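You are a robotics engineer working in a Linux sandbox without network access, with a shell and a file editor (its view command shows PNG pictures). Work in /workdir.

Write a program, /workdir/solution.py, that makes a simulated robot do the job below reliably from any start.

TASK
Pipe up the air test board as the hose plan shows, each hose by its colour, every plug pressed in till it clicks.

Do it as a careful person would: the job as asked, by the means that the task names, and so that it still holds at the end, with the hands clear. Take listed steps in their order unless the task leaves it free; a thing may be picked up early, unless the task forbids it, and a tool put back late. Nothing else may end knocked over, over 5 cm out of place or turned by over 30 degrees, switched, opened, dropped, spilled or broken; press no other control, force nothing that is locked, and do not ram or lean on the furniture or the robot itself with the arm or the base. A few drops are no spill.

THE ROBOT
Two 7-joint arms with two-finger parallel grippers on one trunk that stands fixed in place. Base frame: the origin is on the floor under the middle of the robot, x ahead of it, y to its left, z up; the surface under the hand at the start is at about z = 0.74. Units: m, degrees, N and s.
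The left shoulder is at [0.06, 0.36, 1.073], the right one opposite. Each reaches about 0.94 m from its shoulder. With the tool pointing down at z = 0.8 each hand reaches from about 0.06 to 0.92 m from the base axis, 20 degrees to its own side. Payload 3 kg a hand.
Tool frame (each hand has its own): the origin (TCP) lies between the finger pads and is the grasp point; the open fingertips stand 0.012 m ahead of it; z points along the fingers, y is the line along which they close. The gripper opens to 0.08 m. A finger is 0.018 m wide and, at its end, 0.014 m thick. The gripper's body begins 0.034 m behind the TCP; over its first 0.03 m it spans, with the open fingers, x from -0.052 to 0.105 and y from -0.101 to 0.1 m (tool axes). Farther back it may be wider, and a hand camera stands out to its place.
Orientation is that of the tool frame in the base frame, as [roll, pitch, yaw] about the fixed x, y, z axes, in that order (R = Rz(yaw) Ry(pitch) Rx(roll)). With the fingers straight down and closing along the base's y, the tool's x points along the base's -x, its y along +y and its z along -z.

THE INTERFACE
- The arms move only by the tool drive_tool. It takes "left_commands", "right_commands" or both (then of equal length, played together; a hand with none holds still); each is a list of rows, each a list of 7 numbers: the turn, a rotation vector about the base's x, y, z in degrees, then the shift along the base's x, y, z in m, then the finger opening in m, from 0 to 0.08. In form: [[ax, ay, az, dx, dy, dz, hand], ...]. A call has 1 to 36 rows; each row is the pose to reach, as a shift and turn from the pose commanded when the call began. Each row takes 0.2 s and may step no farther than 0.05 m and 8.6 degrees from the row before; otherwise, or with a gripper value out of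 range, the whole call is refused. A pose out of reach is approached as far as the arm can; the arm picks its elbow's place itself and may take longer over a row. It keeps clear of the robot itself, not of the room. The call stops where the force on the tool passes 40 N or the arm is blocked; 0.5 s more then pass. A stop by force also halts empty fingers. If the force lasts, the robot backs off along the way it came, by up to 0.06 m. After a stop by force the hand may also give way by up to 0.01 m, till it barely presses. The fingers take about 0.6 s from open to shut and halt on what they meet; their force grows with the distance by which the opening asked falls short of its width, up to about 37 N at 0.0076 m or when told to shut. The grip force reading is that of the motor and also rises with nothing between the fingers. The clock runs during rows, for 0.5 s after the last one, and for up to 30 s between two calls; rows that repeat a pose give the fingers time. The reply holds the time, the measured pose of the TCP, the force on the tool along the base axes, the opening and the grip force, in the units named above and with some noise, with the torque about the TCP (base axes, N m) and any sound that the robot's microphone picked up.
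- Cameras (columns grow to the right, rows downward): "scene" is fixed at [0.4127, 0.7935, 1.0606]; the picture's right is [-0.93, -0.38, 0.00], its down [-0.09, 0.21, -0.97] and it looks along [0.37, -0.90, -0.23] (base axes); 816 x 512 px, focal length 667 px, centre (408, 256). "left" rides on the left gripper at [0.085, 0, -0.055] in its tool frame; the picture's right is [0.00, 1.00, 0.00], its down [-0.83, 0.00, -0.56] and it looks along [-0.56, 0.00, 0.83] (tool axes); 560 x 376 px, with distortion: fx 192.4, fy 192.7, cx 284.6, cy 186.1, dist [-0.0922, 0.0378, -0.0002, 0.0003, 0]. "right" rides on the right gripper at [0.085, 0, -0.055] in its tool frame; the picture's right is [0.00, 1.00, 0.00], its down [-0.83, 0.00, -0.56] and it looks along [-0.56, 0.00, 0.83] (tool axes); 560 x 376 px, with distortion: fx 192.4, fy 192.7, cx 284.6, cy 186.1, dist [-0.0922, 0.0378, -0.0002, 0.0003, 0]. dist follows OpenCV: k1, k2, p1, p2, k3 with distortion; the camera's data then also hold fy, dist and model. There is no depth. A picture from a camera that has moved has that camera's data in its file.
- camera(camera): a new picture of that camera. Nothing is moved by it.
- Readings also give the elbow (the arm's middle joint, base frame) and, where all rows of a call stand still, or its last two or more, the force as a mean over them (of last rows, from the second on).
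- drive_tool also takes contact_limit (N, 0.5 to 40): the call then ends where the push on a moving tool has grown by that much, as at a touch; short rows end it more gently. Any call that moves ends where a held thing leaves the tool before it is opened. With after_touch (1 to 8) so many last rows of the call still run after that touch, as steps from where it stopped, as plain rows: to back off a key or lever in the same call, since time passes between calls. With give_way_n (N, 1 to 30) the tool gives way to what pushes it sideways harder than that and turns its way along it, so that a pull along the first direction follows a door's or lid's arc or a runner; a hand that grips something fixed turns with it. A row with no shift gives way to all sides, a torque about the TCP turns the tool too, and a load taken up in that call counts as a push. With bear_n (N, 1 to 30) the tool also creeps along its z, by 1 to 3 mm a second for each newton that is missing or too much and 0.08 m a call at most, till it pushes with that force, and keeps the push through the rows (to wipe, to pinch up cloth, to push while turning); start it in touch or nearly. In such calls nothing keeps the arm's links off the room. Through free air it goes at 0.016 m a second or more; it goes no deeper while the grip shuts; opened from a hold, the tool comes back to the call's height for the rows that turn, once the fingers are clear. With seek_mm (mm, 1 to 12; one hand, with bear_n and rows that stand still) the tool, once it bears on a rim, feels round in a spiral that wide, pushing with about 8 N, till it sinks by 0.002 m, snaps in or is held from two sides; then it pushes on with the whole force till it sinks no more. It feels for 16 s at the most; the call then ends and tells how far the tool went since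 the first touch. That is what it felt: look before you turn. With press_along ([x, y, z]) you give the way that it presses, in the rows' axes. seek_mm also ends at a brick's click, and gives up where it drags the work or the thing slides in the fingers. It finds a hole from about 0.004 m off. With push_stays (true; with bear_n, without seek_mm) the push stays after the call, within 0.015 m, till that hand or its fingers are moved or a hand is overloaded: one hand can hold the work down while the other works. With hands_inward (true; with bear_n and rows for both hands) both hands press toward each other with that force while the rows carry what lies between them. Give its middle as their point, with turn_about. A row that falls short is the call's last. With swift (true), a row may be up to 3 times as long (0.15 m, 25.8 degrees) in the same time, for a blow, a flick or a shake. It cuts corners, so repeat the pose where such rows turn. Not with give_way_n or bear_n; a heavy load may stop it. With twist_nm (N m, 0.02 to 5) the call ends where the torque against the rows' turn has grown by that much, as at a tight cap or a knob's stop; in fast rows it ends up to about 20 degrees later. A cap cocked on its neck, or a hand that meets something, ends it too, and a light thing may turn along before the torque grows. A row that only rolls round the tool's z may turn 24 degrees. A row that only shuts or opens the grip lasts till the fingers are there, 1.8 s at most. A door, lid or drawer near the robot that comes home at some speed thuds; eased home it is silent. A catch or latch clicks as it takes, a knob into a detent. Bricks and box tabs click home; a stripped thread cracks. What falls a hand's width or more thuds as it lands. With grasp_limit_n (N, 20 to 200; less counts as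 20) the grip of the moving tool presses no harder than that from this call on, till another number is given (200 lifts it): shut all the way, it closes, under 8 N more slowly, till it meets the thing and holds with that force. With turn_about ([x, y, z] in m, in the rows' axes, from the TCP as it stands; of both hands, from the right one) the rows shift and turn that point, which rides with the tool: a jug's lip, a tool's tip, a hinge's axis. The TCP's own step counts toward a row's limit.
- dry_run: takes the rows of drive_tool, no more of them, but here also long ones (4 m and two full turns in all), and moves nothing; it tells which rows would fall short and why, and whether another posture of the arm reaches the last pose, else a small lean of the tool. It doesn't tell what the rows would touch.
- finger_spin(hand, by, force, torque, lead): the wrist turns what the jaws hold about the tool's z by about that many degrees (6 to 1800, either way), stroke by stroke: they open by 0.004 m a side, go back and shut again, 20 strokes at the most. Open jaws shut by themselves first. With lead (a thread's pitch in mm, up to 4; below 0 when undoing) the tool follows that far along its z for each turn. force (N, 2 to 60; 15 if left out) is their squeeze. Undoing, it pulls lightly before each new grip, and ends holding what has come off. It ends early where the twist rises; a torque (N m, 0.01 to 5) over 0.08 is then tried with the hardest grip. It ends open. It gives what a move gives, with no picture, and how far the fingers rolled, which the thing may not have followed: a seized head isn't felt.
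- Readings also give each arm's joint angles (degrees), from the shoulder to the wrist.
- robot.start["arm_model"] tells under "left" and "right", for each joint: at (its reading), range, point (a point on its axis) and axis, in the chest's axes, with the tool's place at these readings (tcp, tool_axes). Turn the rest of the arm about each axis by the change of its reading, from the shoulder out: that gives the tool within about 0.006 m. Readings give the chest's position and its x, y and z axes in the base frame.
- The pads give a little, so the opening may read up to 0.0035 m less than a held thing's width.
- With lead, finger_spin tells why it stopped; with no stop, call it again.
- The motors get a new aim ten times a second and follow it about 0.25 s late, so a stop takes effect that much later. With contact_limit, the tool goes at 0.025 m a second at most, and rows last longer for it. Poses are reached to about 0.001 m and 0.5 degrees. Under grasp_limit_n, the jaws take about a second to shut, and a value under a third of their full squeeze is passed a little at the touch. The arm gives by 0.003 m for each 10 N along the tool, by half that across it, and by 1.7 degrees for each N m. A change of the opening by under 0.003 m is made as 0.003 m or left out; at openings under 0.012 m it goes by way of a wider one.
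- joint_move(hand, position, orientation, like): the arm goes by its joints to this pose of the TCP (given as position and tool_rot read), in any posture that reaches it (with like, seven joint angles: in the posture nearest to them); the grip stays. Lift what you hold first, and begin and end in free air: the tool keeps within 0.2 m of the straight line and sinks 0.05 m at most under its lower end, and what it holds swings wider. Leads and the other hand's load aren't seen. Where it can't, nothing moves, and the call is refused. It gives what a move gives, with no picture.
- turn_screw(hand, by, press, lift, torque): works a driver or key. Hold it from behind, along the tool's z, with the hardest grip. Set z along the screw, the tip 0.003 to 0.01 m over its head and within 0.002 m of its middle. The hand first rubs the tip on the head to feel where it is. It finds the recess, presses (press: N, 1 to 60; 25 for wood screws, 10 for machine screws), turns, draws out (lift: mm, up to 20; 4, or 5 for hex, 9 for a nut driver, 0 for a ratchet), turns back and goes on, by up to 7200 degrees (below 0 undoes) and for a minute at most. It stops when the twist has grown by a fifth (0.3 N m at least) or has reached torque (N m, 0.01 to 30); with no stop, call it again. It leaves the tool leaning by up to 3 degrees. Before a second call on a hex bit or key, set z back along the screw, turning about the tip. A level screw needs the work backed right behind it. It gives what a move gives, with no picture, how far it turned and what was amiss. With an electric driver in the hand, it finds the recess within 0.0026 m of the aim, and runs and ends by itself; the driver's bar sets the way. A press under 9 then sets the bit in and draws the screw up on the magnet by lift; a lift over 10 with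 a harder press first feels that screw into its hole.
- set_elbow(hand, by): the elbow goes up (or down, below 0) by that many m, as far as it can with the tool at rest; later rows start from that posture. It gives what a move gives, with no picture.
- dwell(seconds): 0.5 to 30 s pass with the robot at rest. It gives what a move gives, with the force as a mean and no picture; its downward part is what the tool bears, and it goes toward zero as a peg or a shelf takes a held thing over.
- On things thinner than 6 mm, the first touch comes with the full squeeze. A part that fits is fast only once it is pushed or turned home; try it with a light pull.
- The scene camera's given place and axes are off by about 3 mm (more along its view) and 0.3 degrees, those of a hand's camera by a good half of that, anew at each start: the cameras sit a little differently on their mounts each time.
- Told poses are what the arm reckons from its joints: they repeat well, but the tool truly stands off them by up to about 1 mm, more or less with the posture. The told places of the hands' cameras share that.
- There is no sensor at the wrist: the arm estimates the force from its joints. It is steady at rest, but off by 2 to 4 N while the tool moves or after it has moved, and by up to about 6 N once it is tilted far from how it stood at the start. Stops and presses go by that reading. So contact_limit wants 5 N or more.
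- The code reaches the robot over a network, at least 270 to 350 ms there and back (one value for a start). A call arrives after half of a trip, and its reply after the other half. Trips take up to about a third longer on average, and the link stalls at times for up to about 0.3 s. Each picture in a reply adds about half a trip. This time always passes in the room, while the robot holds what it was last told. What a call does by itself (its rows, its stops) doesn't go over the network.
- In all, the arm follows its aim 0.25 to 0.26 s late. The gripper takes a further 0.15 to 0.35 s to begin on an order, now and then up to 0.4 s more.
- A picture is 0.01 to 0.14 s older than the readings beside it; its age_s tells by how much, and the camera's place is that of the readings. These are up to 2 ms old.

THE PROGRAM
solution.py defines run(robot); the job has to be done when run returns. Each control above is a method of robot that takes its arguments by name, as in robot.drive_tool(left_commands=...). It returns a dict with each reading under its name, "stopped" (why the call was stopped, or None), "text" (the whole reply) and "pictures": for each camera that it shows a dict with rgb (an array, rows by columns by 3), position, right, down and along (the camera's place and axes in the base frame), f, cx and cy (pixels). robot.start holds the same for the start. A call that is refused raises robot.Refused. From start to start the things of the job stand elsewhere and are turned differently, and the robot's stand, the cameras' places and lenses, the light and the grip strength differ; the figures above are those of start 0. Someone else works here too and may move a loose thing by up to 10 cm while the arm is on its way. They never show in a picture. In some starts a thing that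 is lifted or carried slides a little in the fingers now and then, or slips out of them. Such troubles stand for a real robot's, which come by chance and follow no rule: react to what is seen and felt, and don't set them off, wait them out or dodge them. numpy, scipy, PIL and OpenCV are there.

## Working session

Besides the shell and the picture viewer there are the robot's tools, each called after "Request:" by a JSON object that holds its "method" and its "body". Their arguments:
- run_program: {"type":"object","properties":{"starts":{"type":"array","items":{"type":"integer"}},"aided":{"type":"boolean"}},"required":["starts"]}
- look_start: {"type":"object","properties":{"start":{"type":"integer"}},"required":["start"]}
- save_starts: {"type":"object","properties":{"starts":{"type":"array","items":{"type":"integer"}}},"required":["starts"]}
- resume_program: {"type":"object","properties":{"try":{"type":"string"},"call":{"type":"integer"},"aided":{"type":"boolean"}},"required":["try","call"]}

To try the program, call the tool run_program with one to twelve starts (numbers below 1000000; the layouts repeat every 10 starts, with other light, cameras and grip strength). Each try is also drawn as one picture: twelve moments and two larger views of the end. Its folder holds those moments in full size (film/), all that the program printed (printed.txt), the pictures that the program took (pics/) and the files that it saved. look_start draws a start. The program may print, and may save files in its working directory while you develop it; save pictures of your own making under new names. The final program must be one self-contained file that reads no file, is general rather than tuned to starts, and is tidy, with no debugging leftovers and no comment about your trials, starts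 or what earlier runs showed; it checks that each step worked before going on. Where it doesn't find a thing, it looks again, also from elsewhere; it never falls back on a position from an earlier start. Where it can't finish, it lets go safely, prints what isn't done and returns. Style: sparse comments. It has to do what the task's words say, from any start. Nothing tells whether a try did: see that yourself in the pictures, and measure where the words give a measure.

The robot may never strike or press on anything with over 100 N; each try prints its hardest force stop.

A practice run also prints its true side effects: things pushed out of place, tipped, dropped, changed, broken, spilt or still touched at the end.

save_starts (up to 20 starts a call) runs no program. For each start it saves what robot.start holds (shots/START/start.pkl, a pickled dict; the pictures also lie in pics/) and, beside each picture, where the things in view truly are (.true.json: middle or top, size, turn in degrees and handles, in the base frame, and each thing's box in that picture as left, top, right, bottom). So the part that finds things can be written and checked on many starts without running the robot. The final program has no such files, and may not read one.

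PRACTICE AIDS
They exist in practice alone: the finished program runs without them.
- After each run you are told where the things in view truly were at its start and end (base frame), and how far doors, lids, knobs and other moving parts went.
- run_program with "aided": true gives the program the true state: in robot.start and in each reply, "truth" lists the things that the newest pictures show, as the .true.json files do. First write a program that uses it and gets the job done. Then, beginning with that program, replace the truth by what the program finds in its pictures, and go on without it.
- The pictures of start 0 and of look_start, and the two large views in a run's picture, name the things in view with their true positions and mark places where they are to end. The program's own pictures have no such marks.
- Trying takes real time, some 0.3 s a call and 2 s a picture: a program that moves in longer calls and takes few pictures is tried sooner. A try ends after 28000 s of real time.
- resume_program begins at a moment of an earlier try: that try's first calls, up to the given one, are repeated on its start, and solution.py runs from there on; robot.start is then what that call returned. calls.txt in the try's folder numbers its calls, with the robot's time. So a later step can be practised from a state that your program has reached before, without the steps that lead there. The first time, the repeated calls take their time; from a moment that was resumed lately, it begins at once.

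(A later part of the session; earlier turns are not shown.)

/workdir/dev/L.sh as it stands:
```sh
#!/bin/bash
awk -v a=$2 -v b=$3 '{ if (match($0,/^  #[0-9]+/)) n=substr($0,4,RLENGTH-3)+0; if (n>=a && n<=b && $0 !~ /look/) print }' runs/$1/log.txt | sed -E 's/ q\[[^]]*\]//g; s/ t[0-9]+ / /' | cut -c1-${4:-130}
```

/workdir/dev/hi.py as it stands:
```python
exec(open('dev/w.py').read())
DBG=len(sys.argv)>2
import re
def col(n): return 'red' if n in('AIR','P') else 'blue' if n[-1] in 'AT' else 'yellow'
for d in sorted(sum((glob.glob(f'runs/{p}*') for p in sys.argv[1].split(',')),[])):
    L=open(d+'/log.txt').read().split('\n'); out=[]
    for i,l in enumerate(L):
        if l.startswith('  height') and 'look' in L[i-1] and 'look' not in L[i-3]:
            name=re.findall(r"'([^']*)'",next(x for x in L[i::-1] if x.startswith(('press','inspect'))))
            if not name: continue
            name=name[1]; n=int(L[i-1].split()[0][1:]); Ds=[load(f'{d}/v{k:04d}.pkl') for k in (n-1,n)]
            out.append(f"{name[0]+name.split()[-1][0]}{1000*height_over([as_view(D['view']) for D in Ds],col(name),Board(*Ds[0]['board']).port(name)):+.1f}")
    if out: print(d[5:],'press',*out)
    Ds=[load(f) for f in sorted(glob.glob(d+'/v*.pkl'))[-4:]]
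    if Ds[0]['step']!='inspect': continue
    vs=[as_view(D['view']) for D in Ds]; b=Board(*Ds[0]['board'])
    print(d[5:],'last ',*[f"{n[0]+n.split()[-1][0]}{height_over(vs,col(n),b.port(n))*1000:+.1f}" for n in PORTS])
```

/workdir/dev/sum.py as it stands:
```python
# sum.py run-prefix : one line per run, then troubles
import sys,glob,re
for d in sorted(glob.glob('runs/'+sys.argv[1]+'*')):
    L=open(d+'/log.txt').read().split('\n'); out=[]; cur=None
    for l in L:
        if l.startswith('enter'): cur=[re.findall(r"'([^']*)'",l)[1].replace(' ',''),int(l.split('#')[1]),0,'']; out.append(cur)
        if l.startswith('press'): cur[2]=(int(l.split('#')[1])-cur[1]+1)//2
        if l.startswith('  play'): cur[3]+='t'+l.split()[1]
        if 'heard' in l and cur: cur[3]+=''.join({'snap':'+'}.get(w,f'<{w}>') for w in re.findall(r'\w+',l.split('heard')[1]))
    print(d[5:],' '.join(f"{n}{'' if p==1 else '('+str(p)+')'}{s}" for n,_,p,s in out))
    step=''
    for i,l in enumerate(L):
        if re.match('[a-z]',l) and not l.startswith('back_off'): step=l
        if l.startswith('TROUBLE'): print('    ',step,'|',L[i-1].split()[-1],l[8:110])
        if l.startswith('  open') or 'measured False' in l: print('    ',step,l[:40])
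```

Request:
{"method": "run_program", "body": {"starts": [80,81,82,85,87,88,90,91,96,97,99,109]}}

```text
start 80: the program ran to its end; ended at 1004 s after 335 calls; force stops 0; side effects: none; picture: runs/043_start80/film.png
truly, at the start (base frame, m): blue air hose middle [0.643, 0.302, 0.743]; blue hose plug middle [0.678, 0.207, 0.747], turned 31.0 degrees; blue hose plug middle [0.71, 0.226, 0.747], turned -150.0 degrees; blue air hose middle [0.732, -0.446, 0.743]; blue hose plug middle [0.703, -0.349, 0.747], turned 6.0 degrees; blue hose plug middle [0.741, -0.345, 0.747], turned -175.0 degrees; blue air hose middle [0.807, -0.415, 0.743]; blue hose plug middle [0.783, -0.317, 0.747], turned 3.0 degrees; blue hose plug middle [0.821, -0.315, 0.747], turned -178.0 degrees; yellow air hose middle [0.643, -0.453, 0.743]; yellow hose plug middle [0.613, -0.356, 0.747], turned -179.0 degrees; yellow hose plug middle [0.651, -0.352, 0.747], turned -176.0 degrees; yellow air hose middle [0.769, 0.268, 0.743]; yellow hose plug middle [0.765, 0.167, 0.747], turned 10.0 degrees; yellow hose plug middle [0.803, 0.172, 0.747], turned -173.0 degrees; yellow air hose middle [0.877, 0.311, 0.743]
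truly, at the end (base frame, m): blue air hose middle [0.761, 0.029, 0.852]; blue hose plug middle [0.706, -0.054, 0.808], turned -100.0 degrees; blue hose plug middle [0.812, 0.086, 0.808], turned 151.0 degrees; blue air hose middle [0.748, -0.072, 0.832]; blue hose plug middle [0.812, -0.034, 0.808], turned 32.0 degrees; blue hose plug middle [0.706, -0.166, 0.808], turned -70.0 degrees; blue air hose middle [0.789, -0.096, 0.824]; blue hose plug middle [0.812, -0.154, 0.808], turned 34.0 degrees; blue hose plug middle [0.706, -0.11, 0.808], turned -70.0 degrees; yellow air hose middle [0.757, -0.142, 0.857]; yellow hose plug middle [0.664, -0.166, 0.808], turned -96.0 degrees; yellow hose plug middle [0.812, -0.076, 0.808], turned 41.0 degrees; yellow air hose middle [0.769, -0.118, 0.857]; yellow hose plug middle [0.664, -0.11, 0.808], turned 169.0 degrees; yellow hose plug middle [0.812, -0.196, 0.808], turned -120.0 degrees; yellow air hose middle [0.773, -0.035, 0.857]

start 81: the program ran to its end; ended at 1132 s after 386 calls; force stops 0; side effects: none; picture: runs/043_start81/film.png
truly, at the start (base frame, m): blue air hose middle [0.663, 0.309, 0.743]; blue hose plug middle [0.666, 0.208, 0.747], turned 13.0 degrees; blue hose plug middle [0.703, 0.216, 0.747], turned -168.0 degrees; blue air hose middle [0.681, -0.43, 0.744]; blue hose plug middle [0.709, -0.334, 0.747], turned 154.0 degrees; blue hose plug middle [0.737, -0.345, 0.747], turned 154.0 degrees; blue air hose middle [0.849, -0.392, 0.743]; blue hose plug middle [0.848, -0.291, 0.747], turned -10.0 degrees; blue hose plug middle [0.885, -0.298, 0.747], turned 169.0 degrees; yellow air hose middle [0.641, -0.405, 0.744]; yellow hose plug middle [0.618, -0.304, 0.747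], turned 5.0 degrees; yellow hose plug middle [0.65, -0.309, 0.747], turned 6.0 degrees; yellow air hose middle [0.796, 0.31, 0.743]; yellow hose plug middle [0.761, 0.215, 0.747], turned -7.0 degrees; yellow hose plug middle [0.798, 0.209, 0.747], turned 169.0 degrees; yellow air hose middle [0.862, 0.265, 0.743]
truly, at the end (base frame, m): blue air hose middle [0.778, -0.113, 0.818]; blue hose plug middle [0.812, -0.034, 0.808], turned -72.0 degrees; blue hose plug middle [0.706, -0.166, 0.808], turned 163.0 degrees; blue air hose middle [0.752, -0.16, 0.87]; blue hose plug middle [0.706, -0.11, 0.808], turned -114.0 degrees; blue hose plug middle [0.812, -0.154, 0.808], turned 24.0 degrees; blue air hose middle [0.799, -0.016, 0.838]; blue hose plug middle [0.706, -0.054, 0.808], turned -13.0 degrees; blue hose plug middle [0.812, 0.086, 0.808], turned -72.0 degrees; yellow air hose middle [0.736, -0.167, 0.877]; yellow hose plug middle [0.664, -0.11, 0.808], turned -91.0 degrees; yellow hose plug middle [0.812, -0.196, 0.808], turned 9.0 degrees; yellow air hose middle [0.734, -0.095, 0.874]; yellow hose plug middle [0.664, -0.166, 0.808], turned 178.0 degrees; yellow hose plug middle [0.812, -0.076, 0.808], turned -104.0 degrees; yellow air hose middle [0.773, -0.034, 0.842]

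start 82: the program ran to its end; ended at 1008 s after 338 calls; force stops 0; side effects: none; picture: runs/043_start82/film.png
truly, at the start (base frame, m): blue air hose middle [0.685, 0.319, 0.743]; blue hose plug middle [0.666, 0.219, 0.747], turned 0.0 degrees; blue hose plug middle [0.704, 0.219, 0.747], turned 179.0 degrees; blue air hose middle [0.723, -0.425, 0.743]; blue hose plug middle [0.702, -0.325, 0.747], turned 1.0 degrees; blue hose plug middle [0.74, -0.325, 0.747], turned -180.0 degrees; blue air hose middle [0.859, -0.424, 0.743]; blue hose plug middle [0.853, -0.322, 0.747], turned -7.0 degrees; blue hose plug middle [0.89, -0.327, 0.747], turned 172.0 degrees; yellow air hose middle [0.636, -0.396, 0.743]; yellow hose plug middle [0.616, -0.296, 0.747], turned 175.0 degrees; yellow hose plug middle [0.654, -0.296, 0.747], turned 178.0 degrees; yellow air hose middle [0.777, 0.27, 0.743]; yellow hose plug middle [0.746, 0.174, 0.747], turned -6.0 degrees; yellow hose plug middle [0.783, 0.168, 0.747], turned 171.0 degrees; yellow air hose middle [0.854, 0.281, 0.743]
truly, at the end (base frame, m): blue air hose middle [0.757, 0.03, 0.85]; blue hose plug middle [0.706, -0.054, 0.808], turned -105.0 degrees; blue hose plug middle [0.812, 0.086, 0.808], turned 158.0 degrees; blue air hose middle [0.784, -0.116, 0.841]; blue hose plug middle [0.812, -0.034, 0.808], turned 22.0 degrees; blue hose plug middle [0.706, -0.166, 0.808], turned -67.0 degrees; blue air hose middle [0.792, -0.089, 0.841]; blue hose plug middle [0.812, -0.154, 0.808], turned 27.0 degrees; blue hose plug middle [0.706, -0.11, 0.808], turned -73.0 degrees; yellow air hose middle [0.736, -0.166, 0.88]; yellow hose plug middle [0.664, -0.11, 0.807], turned -97.0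 degrees; yellow hose plug middle [0.812, -0.196, 0.808], turned 12.0 degrees; yellow air hose middle [0.753, -0.109, 0.873]; yellow hose plug middle [0.664, -0.166, 0.808], turned 174.0 degrees; yellow hose plug middle [0.812, -0.076, 0.808], turned -106.0 degrees; yellow air hose middle [0.773, -0.034, 0.845]

start 85: the program ran to its end; ended at 1078 s after 363 calls; force stops 0; side effects: none; picture: runs/043_start85/film.png
truly, at the start (base frame, m): blue air hose middle [0.646, 0.312, 0.743]; blue hose plug middle [0.646, 0.211, 0.747], turned 11.0 degrees; blue hose plug middle [0.683, 0.219, 0.747], turned -170.0 degrees; blue air hose middle [0.691, -0.407, 0.743]; blue hose plug middle [0.687, -0.305, 0.747], turned -8.0 degrees; blue hose plug middle [0.725, -0.311, 0.747], turned 171.0 degrees; blue air hose middle [0.824, -0.388, 0.743]; blue hose plug middle [0.79, -0.293, 0.747], turned 9.0 degrees; blue hose plug middle [0.828, -0.287, 0.747], turned -172.0 degrees; yellow air hose middle [0.576, -0.41, 0.743]; yellow hose plug middle [0.562, -0.31, 0.747], turned 172.0 degrees; yellow hose plug middle [0.6, -0.312, 0.747], turned 175.0 degrees; yellow air hose middle [0.746, 0.315, 0.743]; yellow hose plug middle [0.758, 0.214, 0.747], turned 19.0 degrees; yellow hose plug middle [0.794, 0.225, 0.747], turned -164.0 degrees; yellow air hose middle [0.848, 0.275, 0.743]
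truly, at the end (base frame, m): blue air hose middle [0.76, 0.031, 0.842]; blue hose plug middle [0.706, -0.054, 0.808], turned -103.0 degrees; blue hose plug middle [0.812, 0.086, 0.808], turned 151.0 degrees; blue air hose middle [0.75, -0.073, 0.83]; blue hose plug middle [0.812, -0.034, 0.808], turned 34.0 degrees; blue hose plug middle [0.706, -0.166, 0.808], turned -72.0 degrees; blue air hose middle [0.793, -0.09, 0.853]; blue hose plug middle [0.812, -0.154, 0.808], turned 34.0 degrees; blue hose plug middle [0.706, -0.11, 0.808], turned -70.0 degrees; yellow air hose middle [0.737, -0.165, 0.881]; yellow hose plug middle [0.664, -0.11, 0.807], turned -97.0 degrees; yellow hose plug middle [0.812, -0.196, 0.808], turned 21.0 degrees; yellow air hose middle [0.719, -0.084, 0.844]; yellow hose plug middle [0.664, -0.166, 0.808], turned 167.0 degrees; yellow hose plug middle [0.812, -0.076, 0.808], turned -88.0 degrees; yellow air hose middle [0.775, -0.031, 0.856]

start 87: the program ran to its end; ended at 1108 s after 370 calls; force stops 0; side effects: none; picture: runs/043_start87/film.png
truly, at the start (base frame, m): blue air hose middle [0.67, 0.375, 0.743]; blue hose plug middle [0.667, 0.274, 0.747], turned 10.0 degrees; blue hose plug middle [0.705, 0.281, 0.747], turned -171.0 degrees; blue air hose middle [0.673, -0.294, 0.745]; blue hose plug middle [0.699, -0.197, 0.747], turned 153.0 degrees; blue hose plug middle [0.735, -0.211, 0.747], turned 155.0 degrees; blue air hose middle [0.811, -0.295, 0.743]; blue hose plug middle [0.828, -0.195, 0.747], turned -20.0 degrees; blue hose plug middle [0.864, -0.208, 0.747], turned 159.0 degrees; yellow air hose middle [0.665, -0.315, 0.745]; yellow hose plug middle [0.595, -0.245, 0.747],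 turned 32.0 degrees; yellow hose plug middle [0.621, -0.223, 0.747], turned 18.0 degrees; yellow air hose middle [0.775, 0.417, 0.743]; yellow hose plug middle [0.759, 0.317, 0.747], turned 4.0 degrees; yellow hose plug middle [0.797, 0.318, 0.747], turned -179.0 degrees; yellow air hose middle [0.869, 0.391, 0.743]
truly, at the end (base frame, m): blue air hose middle [0.736, 0.024, 0.823]; blue hose plug middle [0.706, -0.066, 0.808], turned -87.0 degrees; blue hose plug middle [0.812, 0.066, 0.808], turned 162.0 degrees; blue air hose middle [0.751, -0.065, 0.863]; blue hose plug middle [0.706, -0.01, 0.808], turned -101.0 degrees; blue hose plug middle [0.812, -0.054, 0.808], turned 24.0 degrees; blue air hose middle [0.798, 0.084, 0.834]; blue hose plug middle [0.706, 0.046, 0.808], turned -20.0 degrees; blue hose plug middle [0.812, 0.186, 0.808], turned -71.0 degrees; yellow air hose middle [0.736, -0.067, 0.878]; yellow hose plug middle [0.664, -0.01, 0.808], turned -87.0 degrees; yellow hose plug middle [0.812, -0.096, 0.808], turned 12.0 degrees; yellow air hose middle [0.772, -0.047, 0.831]; yellow hose plug middle [0.812, 0.024, 0.808], turned -140.0 degrees; yellow hose plug middle [0.664, -0.066, 0.808], turned -125.0 degrees; yellow air hose middle [0.773, 0.068, 0.844]
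Trying again: the plug is not home in 1 A

start 88: the program ran to its end; ended at 1120 s after 376 calls; force stops 0; side effects: none; picture: runs/043_start88/film.png
truly, at the start (base frame, m): blue air hose middle [0.723, 0.229, 0.743]; blue hose plug middle [0.677, 0.14, 0.747], turned 161.0 degrees; blue hose plug middle [0.712, 0.128, 0.747], turned 162.0 degrees; blue air hose middle [0.706, -0.492, 0.743]; blue hose plug middle [0.705, -0.391, 0.747], turned -10.0 degrees; blue hose plug middle [0.743, -0.398, 0.747], turned 169.0 degrees; blue air hose middle [0.787, -0.463, 0.743]; blue hose plug middle [0.812, -0.365, 0.747], turned -25.0 degrees; blue hose plug middle [0.847, -0.381, 0.747], turned 154.0 degrees; yellow air hose middle [0.6, -0.447, 0.743]; yellow hose plug middle [0.617, -0.348, 0.747], turned 154.0 degrees; yellow hose plug middle [0.653, -0.361, 0.747], turned 157.0 degrees; yellow air hose middle [0.791, 0.223, 0.743]; yellow hose plug middle [0.76, 0.126, 0.747], turned -5.0 degrees; yellow hose plug middle [0.798, 0.123, 0.747], turned 173.0 degrees; yellow air hose middle [0.852, 0.238, 0.743]
truly, at the end (base frame, m): blue air hose middle [0.753, -0.022, 0.83]; blue hose plug middle [0.706, -0.104, 0.808], turned -103.0 degrees; blue hose plug middle [0.812, 0.036, 0.808], turned 151.0 degrees; blue air hose middle [0.752, -0.123, 0.836]; blue hose plug middle [0.812, -0.084, 0.808], turned 32.0 degrees; blue hose plug middle [0.706, -0.216, 0.808], turned -72.0 degrees; blue air hose middle [0.793, -0.149, 0.824]; blue hose plug middle [0.812, -0.204, 0.808], turned 34.0 degrees; blue hose plug middle [0.706, -0.16, 0.808], turned -82.0 degrees; yellow air hose middle [0.756, -0.192, 0.857]; yellow hose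 plug middle [0.664, -0.216, 0.808], turned -92.0 degrees; yellow hose plug middle [0.812, -0.126, 0.808], turned 43.0 degrees; yellow air hose middle [0.769, -0.169, 0.862]; yellow hose plug middle [0.664, -0.16, 0.808], turned 167.0 degrees; yellow hose plug middle [0.812, -0.246, 0.808], turned -116.0 degrees; yellow air hose middle [0.735, -0.048, 0.879]

start 90: the program ran to its end; ended at 1031 s after 346 calls; force stops 0; side effects: none; picture: runs/043_start90/film.png
truly, at the start (base frame, m): blue air hose middle [0.643, 0.302, 0.743]; blue hose plug middle [0.678, 0.207, 0.747], turned 31.0 degrees; blue hose plug middle [0.71, 0.226, 0.747], turned -150.0 degrees; blue air hose middle [0.732, -0.446, 0.743]; blue hose plug middle [0.703, -0.349, 0.747], turned 6.0 degrees; blue hose plug middle [0.741, -0.345, 0.747], turned -175.0 degrees; blue air hose middle [0.807, -0.415, 0.743]; blue hose plug middle [0.783, -0.317, 0.747], turned 3.0 degrees; blue hose plug middle [0.821, -0.315, 0.747], turned -178.0 degrees; yellow air hose middle [0.643, -0.453, 0.743]; yellow hose plug middle [0.613, -0.356, 0.747], turned -179.0 degrees; yellow hose plug middle [0.651, -0.352, 0.747], turned -176.0 degrees; yellow air hose middle [0.769, 0.268, 0.743]; yellow hose plug middle [0.765, 0.167, 0.747], turned 10.0 degrees; yellow hose plug middle [0.803, 0.172, 0.747], turned -173.0 degrees; yellow air hose middle [0.877, 0.311, 0.743]
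truly, at the end (base frame, m): blue air hose middle [0.757, 0.029, 0.851]; blue hose plug middle [0.706, -0.054, 0.808], turned -103.0 degrees; blue hose plug middle [0.812, 0.086, 0.808], turned 151.0 degrees; blue air hose middle [0.749, -0.072, 0.834]; blue hose plug middle [0.812, -0.034, 0.808], turned 33.0 degrees; blue hose plug middle [0.706, -0.166, 0.808], turned -69.0 degrees; blue air hose middle [0.79, -0.097, 0.824]; blue hose plug middle [0.812, -0.154, 0.808], turned 34.0 degrees; blue hose plug middle [0.706, -0.11, 0.808], turned -80.0 degrees; yellow air hose middle [0.756, -0.142, 0.859]; yellow hose plug middle [0.664, -0.166, 0.808], turned -98.0 degrees; yellow hose plug middle [0.812, -0.076, 0.808], turned 38.0 degrees; yellow air hose middle [0.766, -0.12, 0.867]; yellow hose plug middle [0.664, -0.11, 0.808], turned 172.0 degrees; yellow hose plug middle [0.812, -0.196, 0.808], turned -118.0 degrees; yellow air hose middle [0.771, -0.032, 0.833]

start 91: the program ran to its end; ended at 1069 s after 347 calls; force stops 0; side effects: none; picture: runs/043_start91/film.png
truly, at the start (base frame, m): blue air hose middle [0.663, 0.309, 0.743]; blue hose plug middle [0.666, 0.208, 0.747], turned 13.0 degrees; blue hose plug middle [0.703, 0.216, 0.747], turned -168.0 degrees; blue air hose middle [0.681, -0.43, 0.744]; blue hose plug middle [0.709, -0.334, 0.747], turned 154.0 degrees; blue hose plug middle [0.737, -0.345, 0.747], turned 154.0 degrees; blue air hose middle [0.849, -0.392, 0.743]; blue hose plug middle [0.848, -0.291, 0.747], turned -10.0 degrees; blue hose plug middle [0.885, -0.298, 0.747], turned 169.0 degrees; yellow air hose middle [0.641, -0.405, 0.744]; yellow hose plug middle [0.618, -0.304, 0.747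], turned 5.0 degrees; yellow hose plug middle [0.65, -0.309, 0.747], turned 6.0 degrees; yellow air hose middle [0.796, 0.31, 0.743]; yellow hose plug middle [0.761, 0.215, 0.747], turned -7.0 degrees; yellow hose plug middle [0.798, 0.209, 0.747], turned 169.0 degrees; yellow air hose middle [0.862, 0.265, 0.743]
truly, at the end (base frame, m): blue air hose middle [0.776, -0.109, 0.813]; blue hose plug middle [0.812, -0.033, 0.808], turned -72.0 degrees; blue hose plug middle [0.706, -0.166, 0.808], turned 172.0 degrees; blue air hose middle [0.752, -0.161, 0.87]; blue hose plug middle [0.706, -0.11, 0.808], turned -113.0 degrees; blue hose plug middle [0.812, -0.154, 0.808], turned 25.0 degrees; blue air hose middle [0.798, -0.014, 0.832]; blue hose plug middle [0.706, -0.054, 0.808], turned -6.0 degrees; blue hose plug middle [0.812, 0.086, 0.808], turned -72.0 degrees; yellow air hose middle [0.736, -0.166, 0.881]; yellow hose plug middle [0.664, -0.11, 0.808], turned -95.0 degrees; yellow hose plug middle [0.812, -0.196, 0.808], turned 20.0 degrees; yellow air hose middle [0.718, -0.08, 0.851]; yellow hose plug middle [0.664, -0.166, 0.808], turned 170.0 degrees; yellow hose plug middle [0.812, -0.076, 0.808], turned -89.0 degrees; yellow air hose middle [0.776, -0.038, 0.844]

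start 96: the program ran to its end; ended at 1027 s after 339 calls; force stops 0; side effects: none; picture: runs/043_start96/film.png
truly, at the start (base frame, m): blue air hose middle [0.703, 0.381, 0.743]; blue hose plug middle [0.677, 0.283, 0.747], turned -4.0 degrees; blue hose plug middle [0.714, 0.28, 0.747], turned 175.0 degrees; blue air hose middle [0.688, -0.356, 0.743]; blue hose plug middle [0.662, -0.257, 0.747], turned 4.0 degrees; blue hose plug middle [0.7, -0.255, 0.747], turned -177.0 degrees; blue air hose middle [0.832, -0.399, 0.743]; blue hose plug middle [0.779, -0.312, 0.747], turned 21.0 degrees; blue hose plug middle [0.815, -0.299, 0.747], turned -160.0 degrees; yellow air hose middle [0.545, -0.331, 0.743]; yellow hose plug middle [0.574, -0.234, 0.747], turned -28.0 degrees; yellow hose plug middle [0.608, -0.251, 0.747], turned -27.0 degrees; yellow air hose middle [0.774, 0.334, 0.743]; yellow hose plug middle [0.751, 0.235, 0.747], turned -1.0 degrees; yellow hose plug middle [0.789, 0.233, 0.747], turned 176.0 degrees; yellow air hose middle [0.833, 0.359, 0.743]
truly, at the end (base frame, m): blue air hose middle [0.756, 0.081, 0.851]; blue hose plug middle [0.706, -0.004, 0.808], turned -105.0 degrees; blue hose plug middle [0.812, 0.136, 0.808], turned 151.0 degrees; blue air hose middle [0.794, -0.065, 0.871]; blue hose plug middle [0.812, 0.016, 0.808], turned -109.0 degrees; blue hose plug middle [0.706, -0.116, 0.808], turned 7.0 degrees; blue air hose middle [0.795, -0.043, 0.854]; blue hose plug middle [0.812, -0.104, 0.808], turned 26.0 degrees; blue hose plug middle [0.706, -0.06, 0.808], turned -80.0 degrees; yellow air hose middle [0.737, -0.114, 0.882]; yellow hose plug middle [0.664, -0.06, 0.808], turned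 -93.0 degrees; yellow hose plug middle [0.812, -0.146, 0.808], turned 22.0 degrees; yellow air hose middle [0.718, -0.035, 0.846]; yellow hose plug middle [0.664, -0.116, 0.808], turned 167.0 degrees; yellow hose plug middle [0.812, -0.026, 0.808], turned -88.0 degrees; yellow air hose middle [0.773, 0.017, 0.857]

start 97: the program ran to its end; ended at 1037 s after 352 calls; force stops 0; side effects: none; picture: runs/043_start97/film.png
truly, at the start (base frame, m): blue air hose middle [0.67, 0.375, 0.743]; blue hose plug middle [0.667, 0.274, 0.747], turned 10.0 degrees; blue hose plug middle [0.705, 0.281, 0.747], turned -171.0 degrees; blue air hose middle [0.673, -0.294, 0.745]; blue hose plug middle [0.699, -0.197, 0.747], turned 153.0 degrees; blue hose plug middle [0.735, -0.211, 0.747], turned 155.0 degrees; blue air hose middle [0.811, -0.295, 0.743]; blue hose plug middle [0.828, -0.195, 0.747], turned -20.0 degrees; blue hose plug middle [0.864, -0.208, 0.747], turned 159.0 degrees; yellow air hose middle [0.665, -0.315, 0.745]; yellow hose plug middle [0.595, -0.245, 0.747], turned 32.0 degrees; yellow hose plug middle [0.621, -0.223, 0.747], turned 18.0 degrees; yellow air hose middle [0.775, 0.417, 0.743]; yellow hose plug middle [0.759, 0.317, 0.747], turned 4.0 degrees; yellow hose plug middle [0.797, 0.318, 0.747], turned -179.0 degrees; yellow air hose middle [0.869, 0.391, 0.743]
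truly, at the end (base frame, m): blue air hose middle [0.733, 0.023, 0.824]; blue hose plug middle [0.706, -0.066, 0.808], turned -84.0 degrees; blue hose plug middle [0.812, 0.066, 0.808], turned 146.0 degrees; blue air hose middle [0.752, -0.064, 0.865]; blue hose plug middle [0.706, -0.01, 0.808], turned -104.0 degrees; blue hose plug middle [0.812, -0.054, 0.808], turned 23.0 degrees; blue air hose middle [0.797, 0.086, 0.832]; blue hose plug middle [0.706, 0.046, 0.808], turned -10.0 degrees; blue hose plug middle [0.812, 0.186, 0.808], turned -75.0 degrees; yellow air hose middle [0.735, -0.067, 0.878]; yellow hose plug middle [0.663, -0.01, 0.808], turned -89.0 degrees; yellow hose plug middle [0.812, -0.096, 0.808], turned 12.0 degrees; yellow air hose middle [0.771, -0.048, 0.831]; yellow hose plug middle [0.812, 0.024, 0.808], turned -166.0 degrees; yellow hose plug middle [0.664, -0.066, 0.808], turned -120.0 degrees; yellow air hose middle [0.772, 0.066, 0.835]

start 99: the program ran to its end; ended at 1127 s after 382 calls; force stops 0; side effects: none; picture: runs/043_start99/film.png
truly, at the start (base frame, m): blue air hose middle [0.678, 0.269, 0.743]; blue hose plug middle [0.672, 0.168, 0.747], turned 8.0 degrees; blue hose plug middle [0.71, 0.174, 0.747], turned -173.0 degrees; blue air hose middle [0.669, -0.443, 0.743]; blue hose plug middle [0.675, -0.342, 0.747], turned -14.0 degrees; blue hose plug middle [0.712, -0.351, 0.747], turned 165.0 degrees; blue air hose middle [0.834, -0.409, 0.743]; blue hose plug middle [0.776, -0.326, 0.747], turned 25.0 degrees; blue hose plug middle [0.811, -0.31, 0.747], turned -157.0 degrees; yellow air hose middle [0.599, -0.387, 0.743]; yellow hose plug middle [0.56, -0.294, 0.747], turned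 -173.0 degrees; yellow hose plug middle [0.597, -0.286, 0.747], turned -171.0 degrees; yellow air hose middle [0.763, 0.325, 0.744]; yellow hose plug middle [0.757, 0.225, 0.747], turned -176.0 degrees; yellow hose plug middle [0.776, 0.226, 0.747], turned 180.0 degrees; yellow air hose middle [0.801, 0.333, 0.744]
truly, at the end (base frame, m): blue air hose middle [0.779, -0.114, 0.819]; blue hose plug middle [0.812, -0.034, 0.808], turned -71.0 degrees; blue hose plug middle [0.706, -0.166, 0.808], turned 166.0 degrees; blue air hose middle [0.792, -0.088, 0.841]; blue hose plug middle [0.812, -0.154, 0.808], turned 37.0 degrees; blue hose plug middle [0.706, -0.11, 0.808], turned -73.0 degrees; blue air hose middle [0.797, -0.015, 0.843]; blue hose plug middle [0.706, -0.054, 0.808], turned -6.0 degrees; blue hose plug middle [0.812, 0.086, 0.808], turned -75.0 degrees; yellow air hose middle [0.757, -0.142, 0.856]; yellow hose plug middle [0.664, -0.166, 0.808], turned -94.0 degrees; yellow hose plug middle [0.812, -0.076, 0.808], turned 30.0 degrees; yellow air hose middle [0.765, -0.025, 0.873]; yellow hose plug middle [0.664, -0.054, 0.808], turned -14.0 degrees; yellow hose plug middle [0.812, 0.044, 0.808], turned 0.0 degrees; yellow air hose middle [0.768, -0.117, 0.857]
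Trying again: no blue hose was found in reach
Trying again: the right hand missed its plug

start 109: the program ran to its end; ended at 1082 s after 380 calls; force stops 0; side effects: none; picture: runs/043_start109/film.png
truly, at the start (base frame, m): blue air hose middle [0.678, 0.269, 0.743]; blue hose plug middle [0.672, 0.168, 0.747], turned 8.0 degrees; blue hose plug middle [0.71, 0.174, 0.747], turned -173.0 degrees; blue air hose middle [0.669, -0.443, 0.743]; blue hose plug middle [0.675, -0.342, 0.747], turned -14.0 degrees; blue hose plug middle [0.712, -0.351, 0.747], turned 165.0 degrees; blue air hose middle [0.834, -0.409, 0.743]; blue hose plug middle [0.776, -0.326, 0.747], turned 25.0 degrees; blue hose plug middle [0.811, -0.31, 0.747], turned -157.0 degrees; yellow air hose middle [0.599, -0.387, 0.743]; yellow hose plug middle [0.56, -0.294, 0.747], turned -173.0 degrees; yellow hose plug middle [0.597, -0.286, 0.747], turned -171.0 degrees; yellow air hose middle [0.763, 0.325, 0.744]; yellow hose plug middle [0.757, 0.225, 0.747], turned -176.0 degrees; yellow hose plug middle [0.776, 0.226, 0.747], turned 180.0 degrees; yellow air hose middle [0.801, 0.333, 0.744]
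truly, at the end (base frame, m): blue air hose middle [0.788, -0.124, 0.823]; blue hose plug middle [0.812, -0.034, 0.808], turned -71.0 degrees; blue hose plug middle [0.706, -0.166, 0.808], turned 165.0 degrees; blue air hose middle [0.801, -0.107, 0.844]; blue hose plug middle [0.706, -0.11, 0.808], turned 154.0 degrees; blue hose plug middle [0.812, -0.154, 0.808], turned 23.0 degrees; blue air hose middle [0.799, -0.015, 0.846]; blue hose plug middle [0.706, -0.054, 0.808], turned -6.0 degrees; blue hose plug middle [0.812, 0.086, 0.808], turned -76.0 degrees; yellow air hose middle [0.756, -0.143, 0.858]; yellow hose plug middle [0.664, -0.166, 0.808], turned -101.0 degrees; yellow hose plug middle [0.812, -0.076, 0.808], turned 41.0 degrees; yellow air hose middle [0.76, -0.026, 0.875]; yellow hose plug middle [0.664, -0.054, 0.808], turned -25.0 degrees; yellow hose plug middle [0.812, 0.044, 0.808], turned 19.0 degrees; yellow air hose middle [0.768, -0.117, 0.857]
Trying again: the left hand fell short
Trying again: the left hand fell short
Trying again: the left hand fell short
```

```bash
cd /workdir; python3 dev/hi.py 043 | grep last; python3 dev/sum.py 043 | cut -c1-200 | grep -v "open set()"; grep -n "stopped" runs/043_*/log.txt | sed -E 's/ q\[[^]]*\]//g' | cut -c1-200; grep -c thud runs/043_*/log.txt | grep -v ":0"
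```

```text
043_start109 last  SO-0.5 SB-0.7 GO-0.6 PO-0.6 PB-0.2 GB-0.6 1A-0.8 2A-0.9 3A+0.1 1B-0.9 2B-0.9 3B-0.4 AA-0.9 PP-0.7
043_start80 last  SO-0.5 SB-0.5 GO-0.5 PO-1.3 PB-0.6 GB-0.8 1A-0.7 2A-0.3 3A+0.1 1B-0.8 2B-0.8 3B-0.1 AA-0.7 PP-0.6
043_start81 last  SO+0.3 SB-0.8 GO-0.3 PO-0.7 PB-0.3 GB-0.4 1A-0.4 2A-0.2 3A-0.5 1B-0.5 2B-0.5 3B-0.5 AA-0.4 PP+0.0
043_start82 last  SO-0.4 SB-0.3 GO-0.0 PO+0.3 PB+0.9 GB-0.2 1A-0.3 2A-0.2 3A+0.7 1B-0.4 2B+0.1 3B+0.3 AA-0.4 PP-0.3
043_start85 last  SO-0.8 SB-0.2 GO-0.3 PO-0.2 PB-0.4 GB-0.2 1A-1.4 2A-0.9 3A-0.0 1B-0.7 2B-1.2 3B-0.4 AA-0.7 PP-0.7
043_start87 last  SO+0.0 SB-0.2 GO-0.3 PO-0.4 PB+1.0 GB+0.2 1A-0.0 2A-0.4 3A-0.4 1B-0.3 2B-0.2 3B+0.0 AA-0.6 PP-0.2
043_start88 last  SO-0.2 SB-1.1 GO-0.7 PO-1.0 PB-0.6 GB-0.8 1A-1.1 2A-0.9 3A-0.1 1B-1.1 2B-1.0 3B-0.6 AA-0.5 PP-1.4
043_start90 last  SO-1.0 SB-1.0 GO-0.5 PO-1.6 PB-0.9 GB-0.5 1A-0.5 2A-0.6 3A+0.1 1B-0.9 2B-0.5 3B+0.1 AA-0.9 PP-0.7
043_start91 last  SO-0.1 SB+0.4 GO-0.7 PO-0.7 PB-0.1 GB-0.2 1A-0.8 2A-0.8 3A+0.1 1B-0.9 2B-0.9 3B+0.0 AA-0.9 PP-0.9
043_start96 last  SO-0.2 SB-0.1 GO+0.1 PO-0.2 PB+0.0 GB+0.1 1A-0.8 2A+0.3 3A+0.4 1B-0.3 2B-0.7 3B+0.1 AA+0.3 PP-0.4
043_start97 last  SO-0.4 SB+0.6 GO-0.7 PO-1.0 PB+0.5 GB-0.4 1A-0.0 2A-0.1 3A-0.9 1B-0.8 2B-0.5 3B-0.3 AA-1.0 PP-0.7
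043_start99 last  SO-1.2 SB+0.4 GO-0.5 PO-0.2 PB+0.1 GB-0.3 1A-0.3 2A-0.2 3A+0.8 1B-0.4 2B-0.4 3B-0.2 AA-0.6 PP-0.7
043_start109 SLIDEOUT+ 3A+ SLIDEBACK+ 3B+ GATEOUT+ 1A+<thud><thud> PUSHEROUT+ 2A+ PUSHERBACK+ 2B+ GATEBACK+ 1B+ AIR+ P+
     let_go ['right'] after #166 | #167 the left hand fell short
     let_go ['right'] after #169 | #170 the left hand fell short
     let_go ['right'] after #172 | #173 the left hand fell short
     let_go ['right'] after #175 | #177 the left hand fell short
     pivot ['left'] after #295   measured False at [-6.  0. 15.] angle 
043_start80 SLIDEOUT+ 3A+ SLIDEBACK+ 3B+ GATEOUT+ 1A+ PUSHEROUT+ 2A+ PUSHERBACK+ 2B+ GATEBACK+ 1B+ AIR+ P+
043_start81 SLIDEOUT+ 3A+ SLIDEBACK+ 3B+ GATEOUT+ 1A+ PUSHEROUT+ 2A+ PUSHERBACK+ 2B+ GATEBACK GATEBACK GATEBACK(0) GATEBACK(2)t0.4+ 1B+ AIR+ P(0) P+
     insert ['right', 'PUSHER OUT'] after #171   measured False at [-1.  0. 12.] angle 
     insert ['right', 'PUSHER OUT'] after #171   measured False at [-1.  0. 12.] angle 
043_start82 SLIDEOUT+ 3A+ SLIDEBACK+ 3B+ GATEOUT+ 1A+ PUSHEROUT+ 2A+ PUSHERBACK+ 2B+ GATEBACK+ 1B+ AIR+ P+
043_start85 SLIDEOUT+ 3A+ SLIDEBACK+ 3B+ GATEOUT+ 1A+ PUSHEROUT+ 2A+ PUSHERBACK(0) PUSHERBACK+ 2B+ GATEBACK(0) GATEBACK+ 1B+ AIR+ P+
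     pivot ['right'] after #75   measured False at [-6.  0. 15.] angle 
     insert ['left', 'GATE OUT'] after #125   measured False at [-1.  0. 12.] angle 
     insert ['right', 'PUSHER OUT'] after #173   measured False at [-1.  0. 12.] angle 
043_start87 SLIDEOUT+ 3A+ SLIDEBACK+ 3B+ GATEOUT+ 1At0.9 1A(2)+ PUSHEROUT+ 2A+ PUSHERBACK+ 2B+ GATEBACK+ 1B+ AIR+ P+
     press ['right', '1 A'] after #143 | #159 the plug is not home in 1 A
043_start88 SLIDEOUT+ 3A+ SLIDEBACK+ 3B+ GATEOUT+ 1A+ PUSHEROUT+ 2A+ PUSHERBACK+ 2B+ GATEBACK+ 1B+ AIR+ Pt0.6+<pop> P(2)+
043_start90 SLIDEOUT+ 3A+ SLIDEBACK(0) SLIDEBACK+ 3B+ GATEOUT+ 1A+ PUSHEROUT+ 2A+ PUSHERBACK+ 2B+ GATEBACK+ 1B+ AIR+ P+
043_start91 SLIDEOUT+ 3A+ SLIDEBACK+ 3B+ GATEOUT+ 1A(0) 1A+ PUSHEROUT+ 2A+ PUSHERBACK+ 2B+ GATEBACK+ 1B+ AIR+ P+
     insert ['right', 'PUSHER OUT'] after #172   measured False at [-1.  0. 12.] angle 
043_start96 SLIDEOUT+ 3A+ SLIDEBACK+ 3B+ GATEOUT+ 1A+ PUSHEROUT+ 2A+ PUSHERBACK+ 2B+ GATEBACK+ 1B+ AIR+ P+
     insert ['right', 'PUSHER OUT'] after #164   measured False at [-1.  0. 12.] angle 
043_start97 SLIDEOUT+ 3A+ SLIDEBACK(0) SLIDEBACKt1.2+ 3B+ GATEOUT+ 1A+ PUSHEROUT+ 2A+ PUSHERBACK+ 2B+ GATEBACK+ 1B+ AIR+ P+
043_start99 SLIDEOUT+ 3A+ SLIDEBACK+ 3B+ GATEOUT+ 1A+ PUSHEROUT+ 2A+ PUSHERBACK+ 2B+ GATEBACK(0) GATEBACK+ 1B+ AIR+ P+
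     fetch [] after #148 | #160 no blue hose was found in reach
     fetch [] after #163 | #172 the right hand missed its plug
     pivot ['left'] after #290   measured False at [-6.6  0.  15.7] ang
runs/043_start81/log.txt:55:  #44 t106 gap17 room11 need200 r [793.9 -55.  893.3] y25 l14 F[ 0  2 -6] w23.8 stopped in row 3 (right hand): the force on the tool changed by as much as was asked; the co
runs/043_start91/log.txt:53:  #42 t103 gap18 room12 need200 r [792.3 -55.8 889.7] y25 l17 F[-1  2 -1] w24.0 stopped in row 3 (right hand): the force on the tool changed by as much as was asked; the co
runs/043_start99/log.txt:53:  #42 t101 gap16 room11 need200 r [792.8 -54.6 889.6] y25 l17 F[-1  2 -5] w23.9 stopped in row 3 (right hand): the force on the tool changed by as much as was asked; the co
runs/043_start109/log.txt:1
```

```bash
cd /workdir && wc -l src/*.py && dev/L.sh 043_start109 145 185
```

```text
  168 src/a_geometry.py
  368 src/b_vision.py
  211 src/c_motion.py
  589 src/d_job.py
 1336 total
  height -0.2
  #146 gap61 room19 need0 r [ 632.2 -148.2  958.9] y-10 l46 F[ 3 -1  0] w23.5 
  #147 gap178 room94 need0 l [ 689.7  460.3 1030.9] y0 l1 F[-2 -1  1] w79.8 r [ 690.  -460.5 1029.1] y0 l-0 F[ 1 -2  0] w23.5 
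  #148 gap178 room94 need0 l [ 689.9  460.  1030.5] y0 l1 F[0 2 2] w79.8 r [ 689.9 -460.5 1029.6] y-0 l-0 F[ 0 -1  0] w23.5 
fetch [] after #148
  #149 gap693 room199 need0 l [725.1 349.2 948.2] y90 l-34 F[-1  1  1] w79.8 r [ 724.4 -470.9  947.8] y-90 l-34 F[ 1  0 -1] w79.6 
  #152 gap725 room216 need0 l [ 689.8  459.9 1030.2] y0 l0 F[-1  0  3] w79.8 
  #153 gap669 room67 need0 r [ 700.5 -399.6  814.3] y-105 l0 F[ 0 -1 -1] w21.0 
  #155 gap679 room7 need0 r [ 701.  -400.4  753.7] y-106 l0 F[ 0 -2  0] w13.0 
  #156 gap686 room7 need0 r [ 700.9 -400.3  753.8] y-106 l0 F[ 0 -2  0] w2.7 
catch ['left'] after #156
hoist ['right'] after #156
  #157 gap596 room32 need0 r [ 654.4 -311.8 1190.2] y70 l16 F[ 0 -2 -1] w2.7 
  #158 gap644 room362 need0 r [ 654.6 -312.  1190.6] y70 l45 F[ 2 -1 -2] w2.7 
  #159 gap151 room123 need0 l [ 667.5 -141.6  978. ] y-50 l47 F[-2  1  2] w49.8 
  #161 gap182 room72 need0 l [ 638.  -223.   919.6] y-50 l47 F[-1 -1  1] w49.8 
  #163 gap183 room72 need0 l [ 637.7 -223.1  919.6] y-50 l47 F[-1 -1  1] w49.8 
  sight [ 676.6 -271.9  911.6] slant -2 aside -4 score 1.00
  #165 gap141 room65 need0 l [ 670.5 -264.1  919.7] y-50 l45 F[-2  1  2] w37.8 
  #166 gap141 room65 need0 l [ 670.5 -264.1  919.7] y-50 l45 F[-2  0  2] w13.0 
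let_go ['right'] after #166
  #167 gap78 room79 need264 l [ 678.9 -211.3 1022.9] y-78 l17 F[ 0 -1  2] w13.0 r [ 680.4 -368.6 1030.5] y80 l16 F[2 0 0] w2.7  le
back_off [] after #167
TROUBLE the left hand fell short
  #168 gap79 room172 need134 l [ 679.  -211.5 1023.3] y-78 l17 F[0 2 1] w13.0 r [ 680.3 -368.1 1030. ] y80 l16 F[ 2 -1  0] w2.7 
  #169 gap79 room172 need134 l [ 679.  -211.5 1023.3] y-78 l17 F[0 1 2] w13.0 r [ 680.3 -368.1 1030. ] y80 l16 F[ 2 -1  0] w2.7 
let_go ['right'] after #169
  #170 gap78 room179 need151 l [ 679.  -211.3 1023.2] y-78 l17 F[-1  0  0] w13.0 r [ 679.8 -369.3 1029.8] y80 l15 F[2 0 0] w2.7  l
back_off [] after #170
TROUBLE the left hand fell short
  #171 gap79 room172 need135 l [ 679.1 -211.4 1023.3] y-78 l17 F[-3  0  0] w13.0 r [ 679.8 -369.4 1029.8] y80 l15 F[2 0 0] w2.7 
  #172 gap79 room172 need135 l [ 679.1 -211.4 1023.3] y-78 l17 F[-3  0  0] w13.0 r [ 679.8 -369.4 1029.8] y80 l15 F[2 0 0] w2.7 
let_go ['right'] after #172
  #173 gap78 room179 need151 l [ 678.4 -210.7 1024.7] y-78 l17 F[-1 -2  1] w13.0 r [ 679.7 -370.6 1029.9] y80 l15 F[ 2 -1 -1] w2.7
back_off [] after #173
TROUBLE the left hand fell short
  #174 gap80 room174 need137 l [ 678.2 -210.6 1024. ] y-78 l17 F[ 1 -2  1] w13.0 r [ 679.7 -370.5 1029.9] y80 l15 F[ 2 -1 -1] w2.7
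  #175 gap80 room174 need137 l [ 678.2 -210.6 1024. ] y-78 l17 F[ 1 -2  1] w13.0 r [ 679.7 -370.5 1029.9] y80 l15 F[ 2 -1 -1] w2.7
lay_down [] after #175
let_go ['right'] after #175
  #176 gap78 room179 need151 l [ 677.3 -210.  1024. ] y-79 l17 F[ 0 -2  1] w13.0 r [ 679.7 -370.4 1029.8] y80 l15 F[ 1 -1 -1] w2.7
  #177 gap81 room172 need0 l [ 677.2 -210.  1024.3] y-79 l17 F[1 0 2] w50.0 r [ 679.9 -370.9 1029.9] y80 l15 F[ 1 -1 -1] w50.0  he
back_off [] after #177
TROUBLE the left hand fell short
  #178 gap81 room172 need0 l [ 677.2 -210.  1024.2] y-79 l17 F[1 0 2] w50.0 r [ 679.9 -370.8 1029.9] y80 l15 F[ 1 -1  0] w50.0 
  #179 gap81 room172 need0 l [ 677.2 -210.  1024.2] y-79 l17 F[1 0 2] w50.0 r [ 679.9 -370.9 1029.9] y80 l15 F[ 1 -1 -1] w50.0 
  #180 gap151 room170 need0 l [ 689.9  461.  1030.6] y0 l0 F[-2  0  2] w50.0 r [ 690.5 -460.7 1030.2] y0 l0 F[ 2 -1 -1] w50.0 
  #181 gap151 room170 need0 l [ 690.5  460.  1030.7] y-0 l0 F[-2 -1  0] w50.0 r [ 689.7 -460.4 1030.4] y-0 l0 F[ 1 -1 -1] w50.0 
fetch [] after #181
  #182 gap693 room199 need0 l [725.8 349.5 948.1] y90 l-34 F[0 0 2] w80.0 r [ 724.7 -471.2  947.7] y-90 l-34 F[ 2 -2 -2] w80.0 
  #185 gap725 room216 need0 l [ 690.7  460.1 1031.2] y-0 l-0 F[ 0 -1  2] w80.0 
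```

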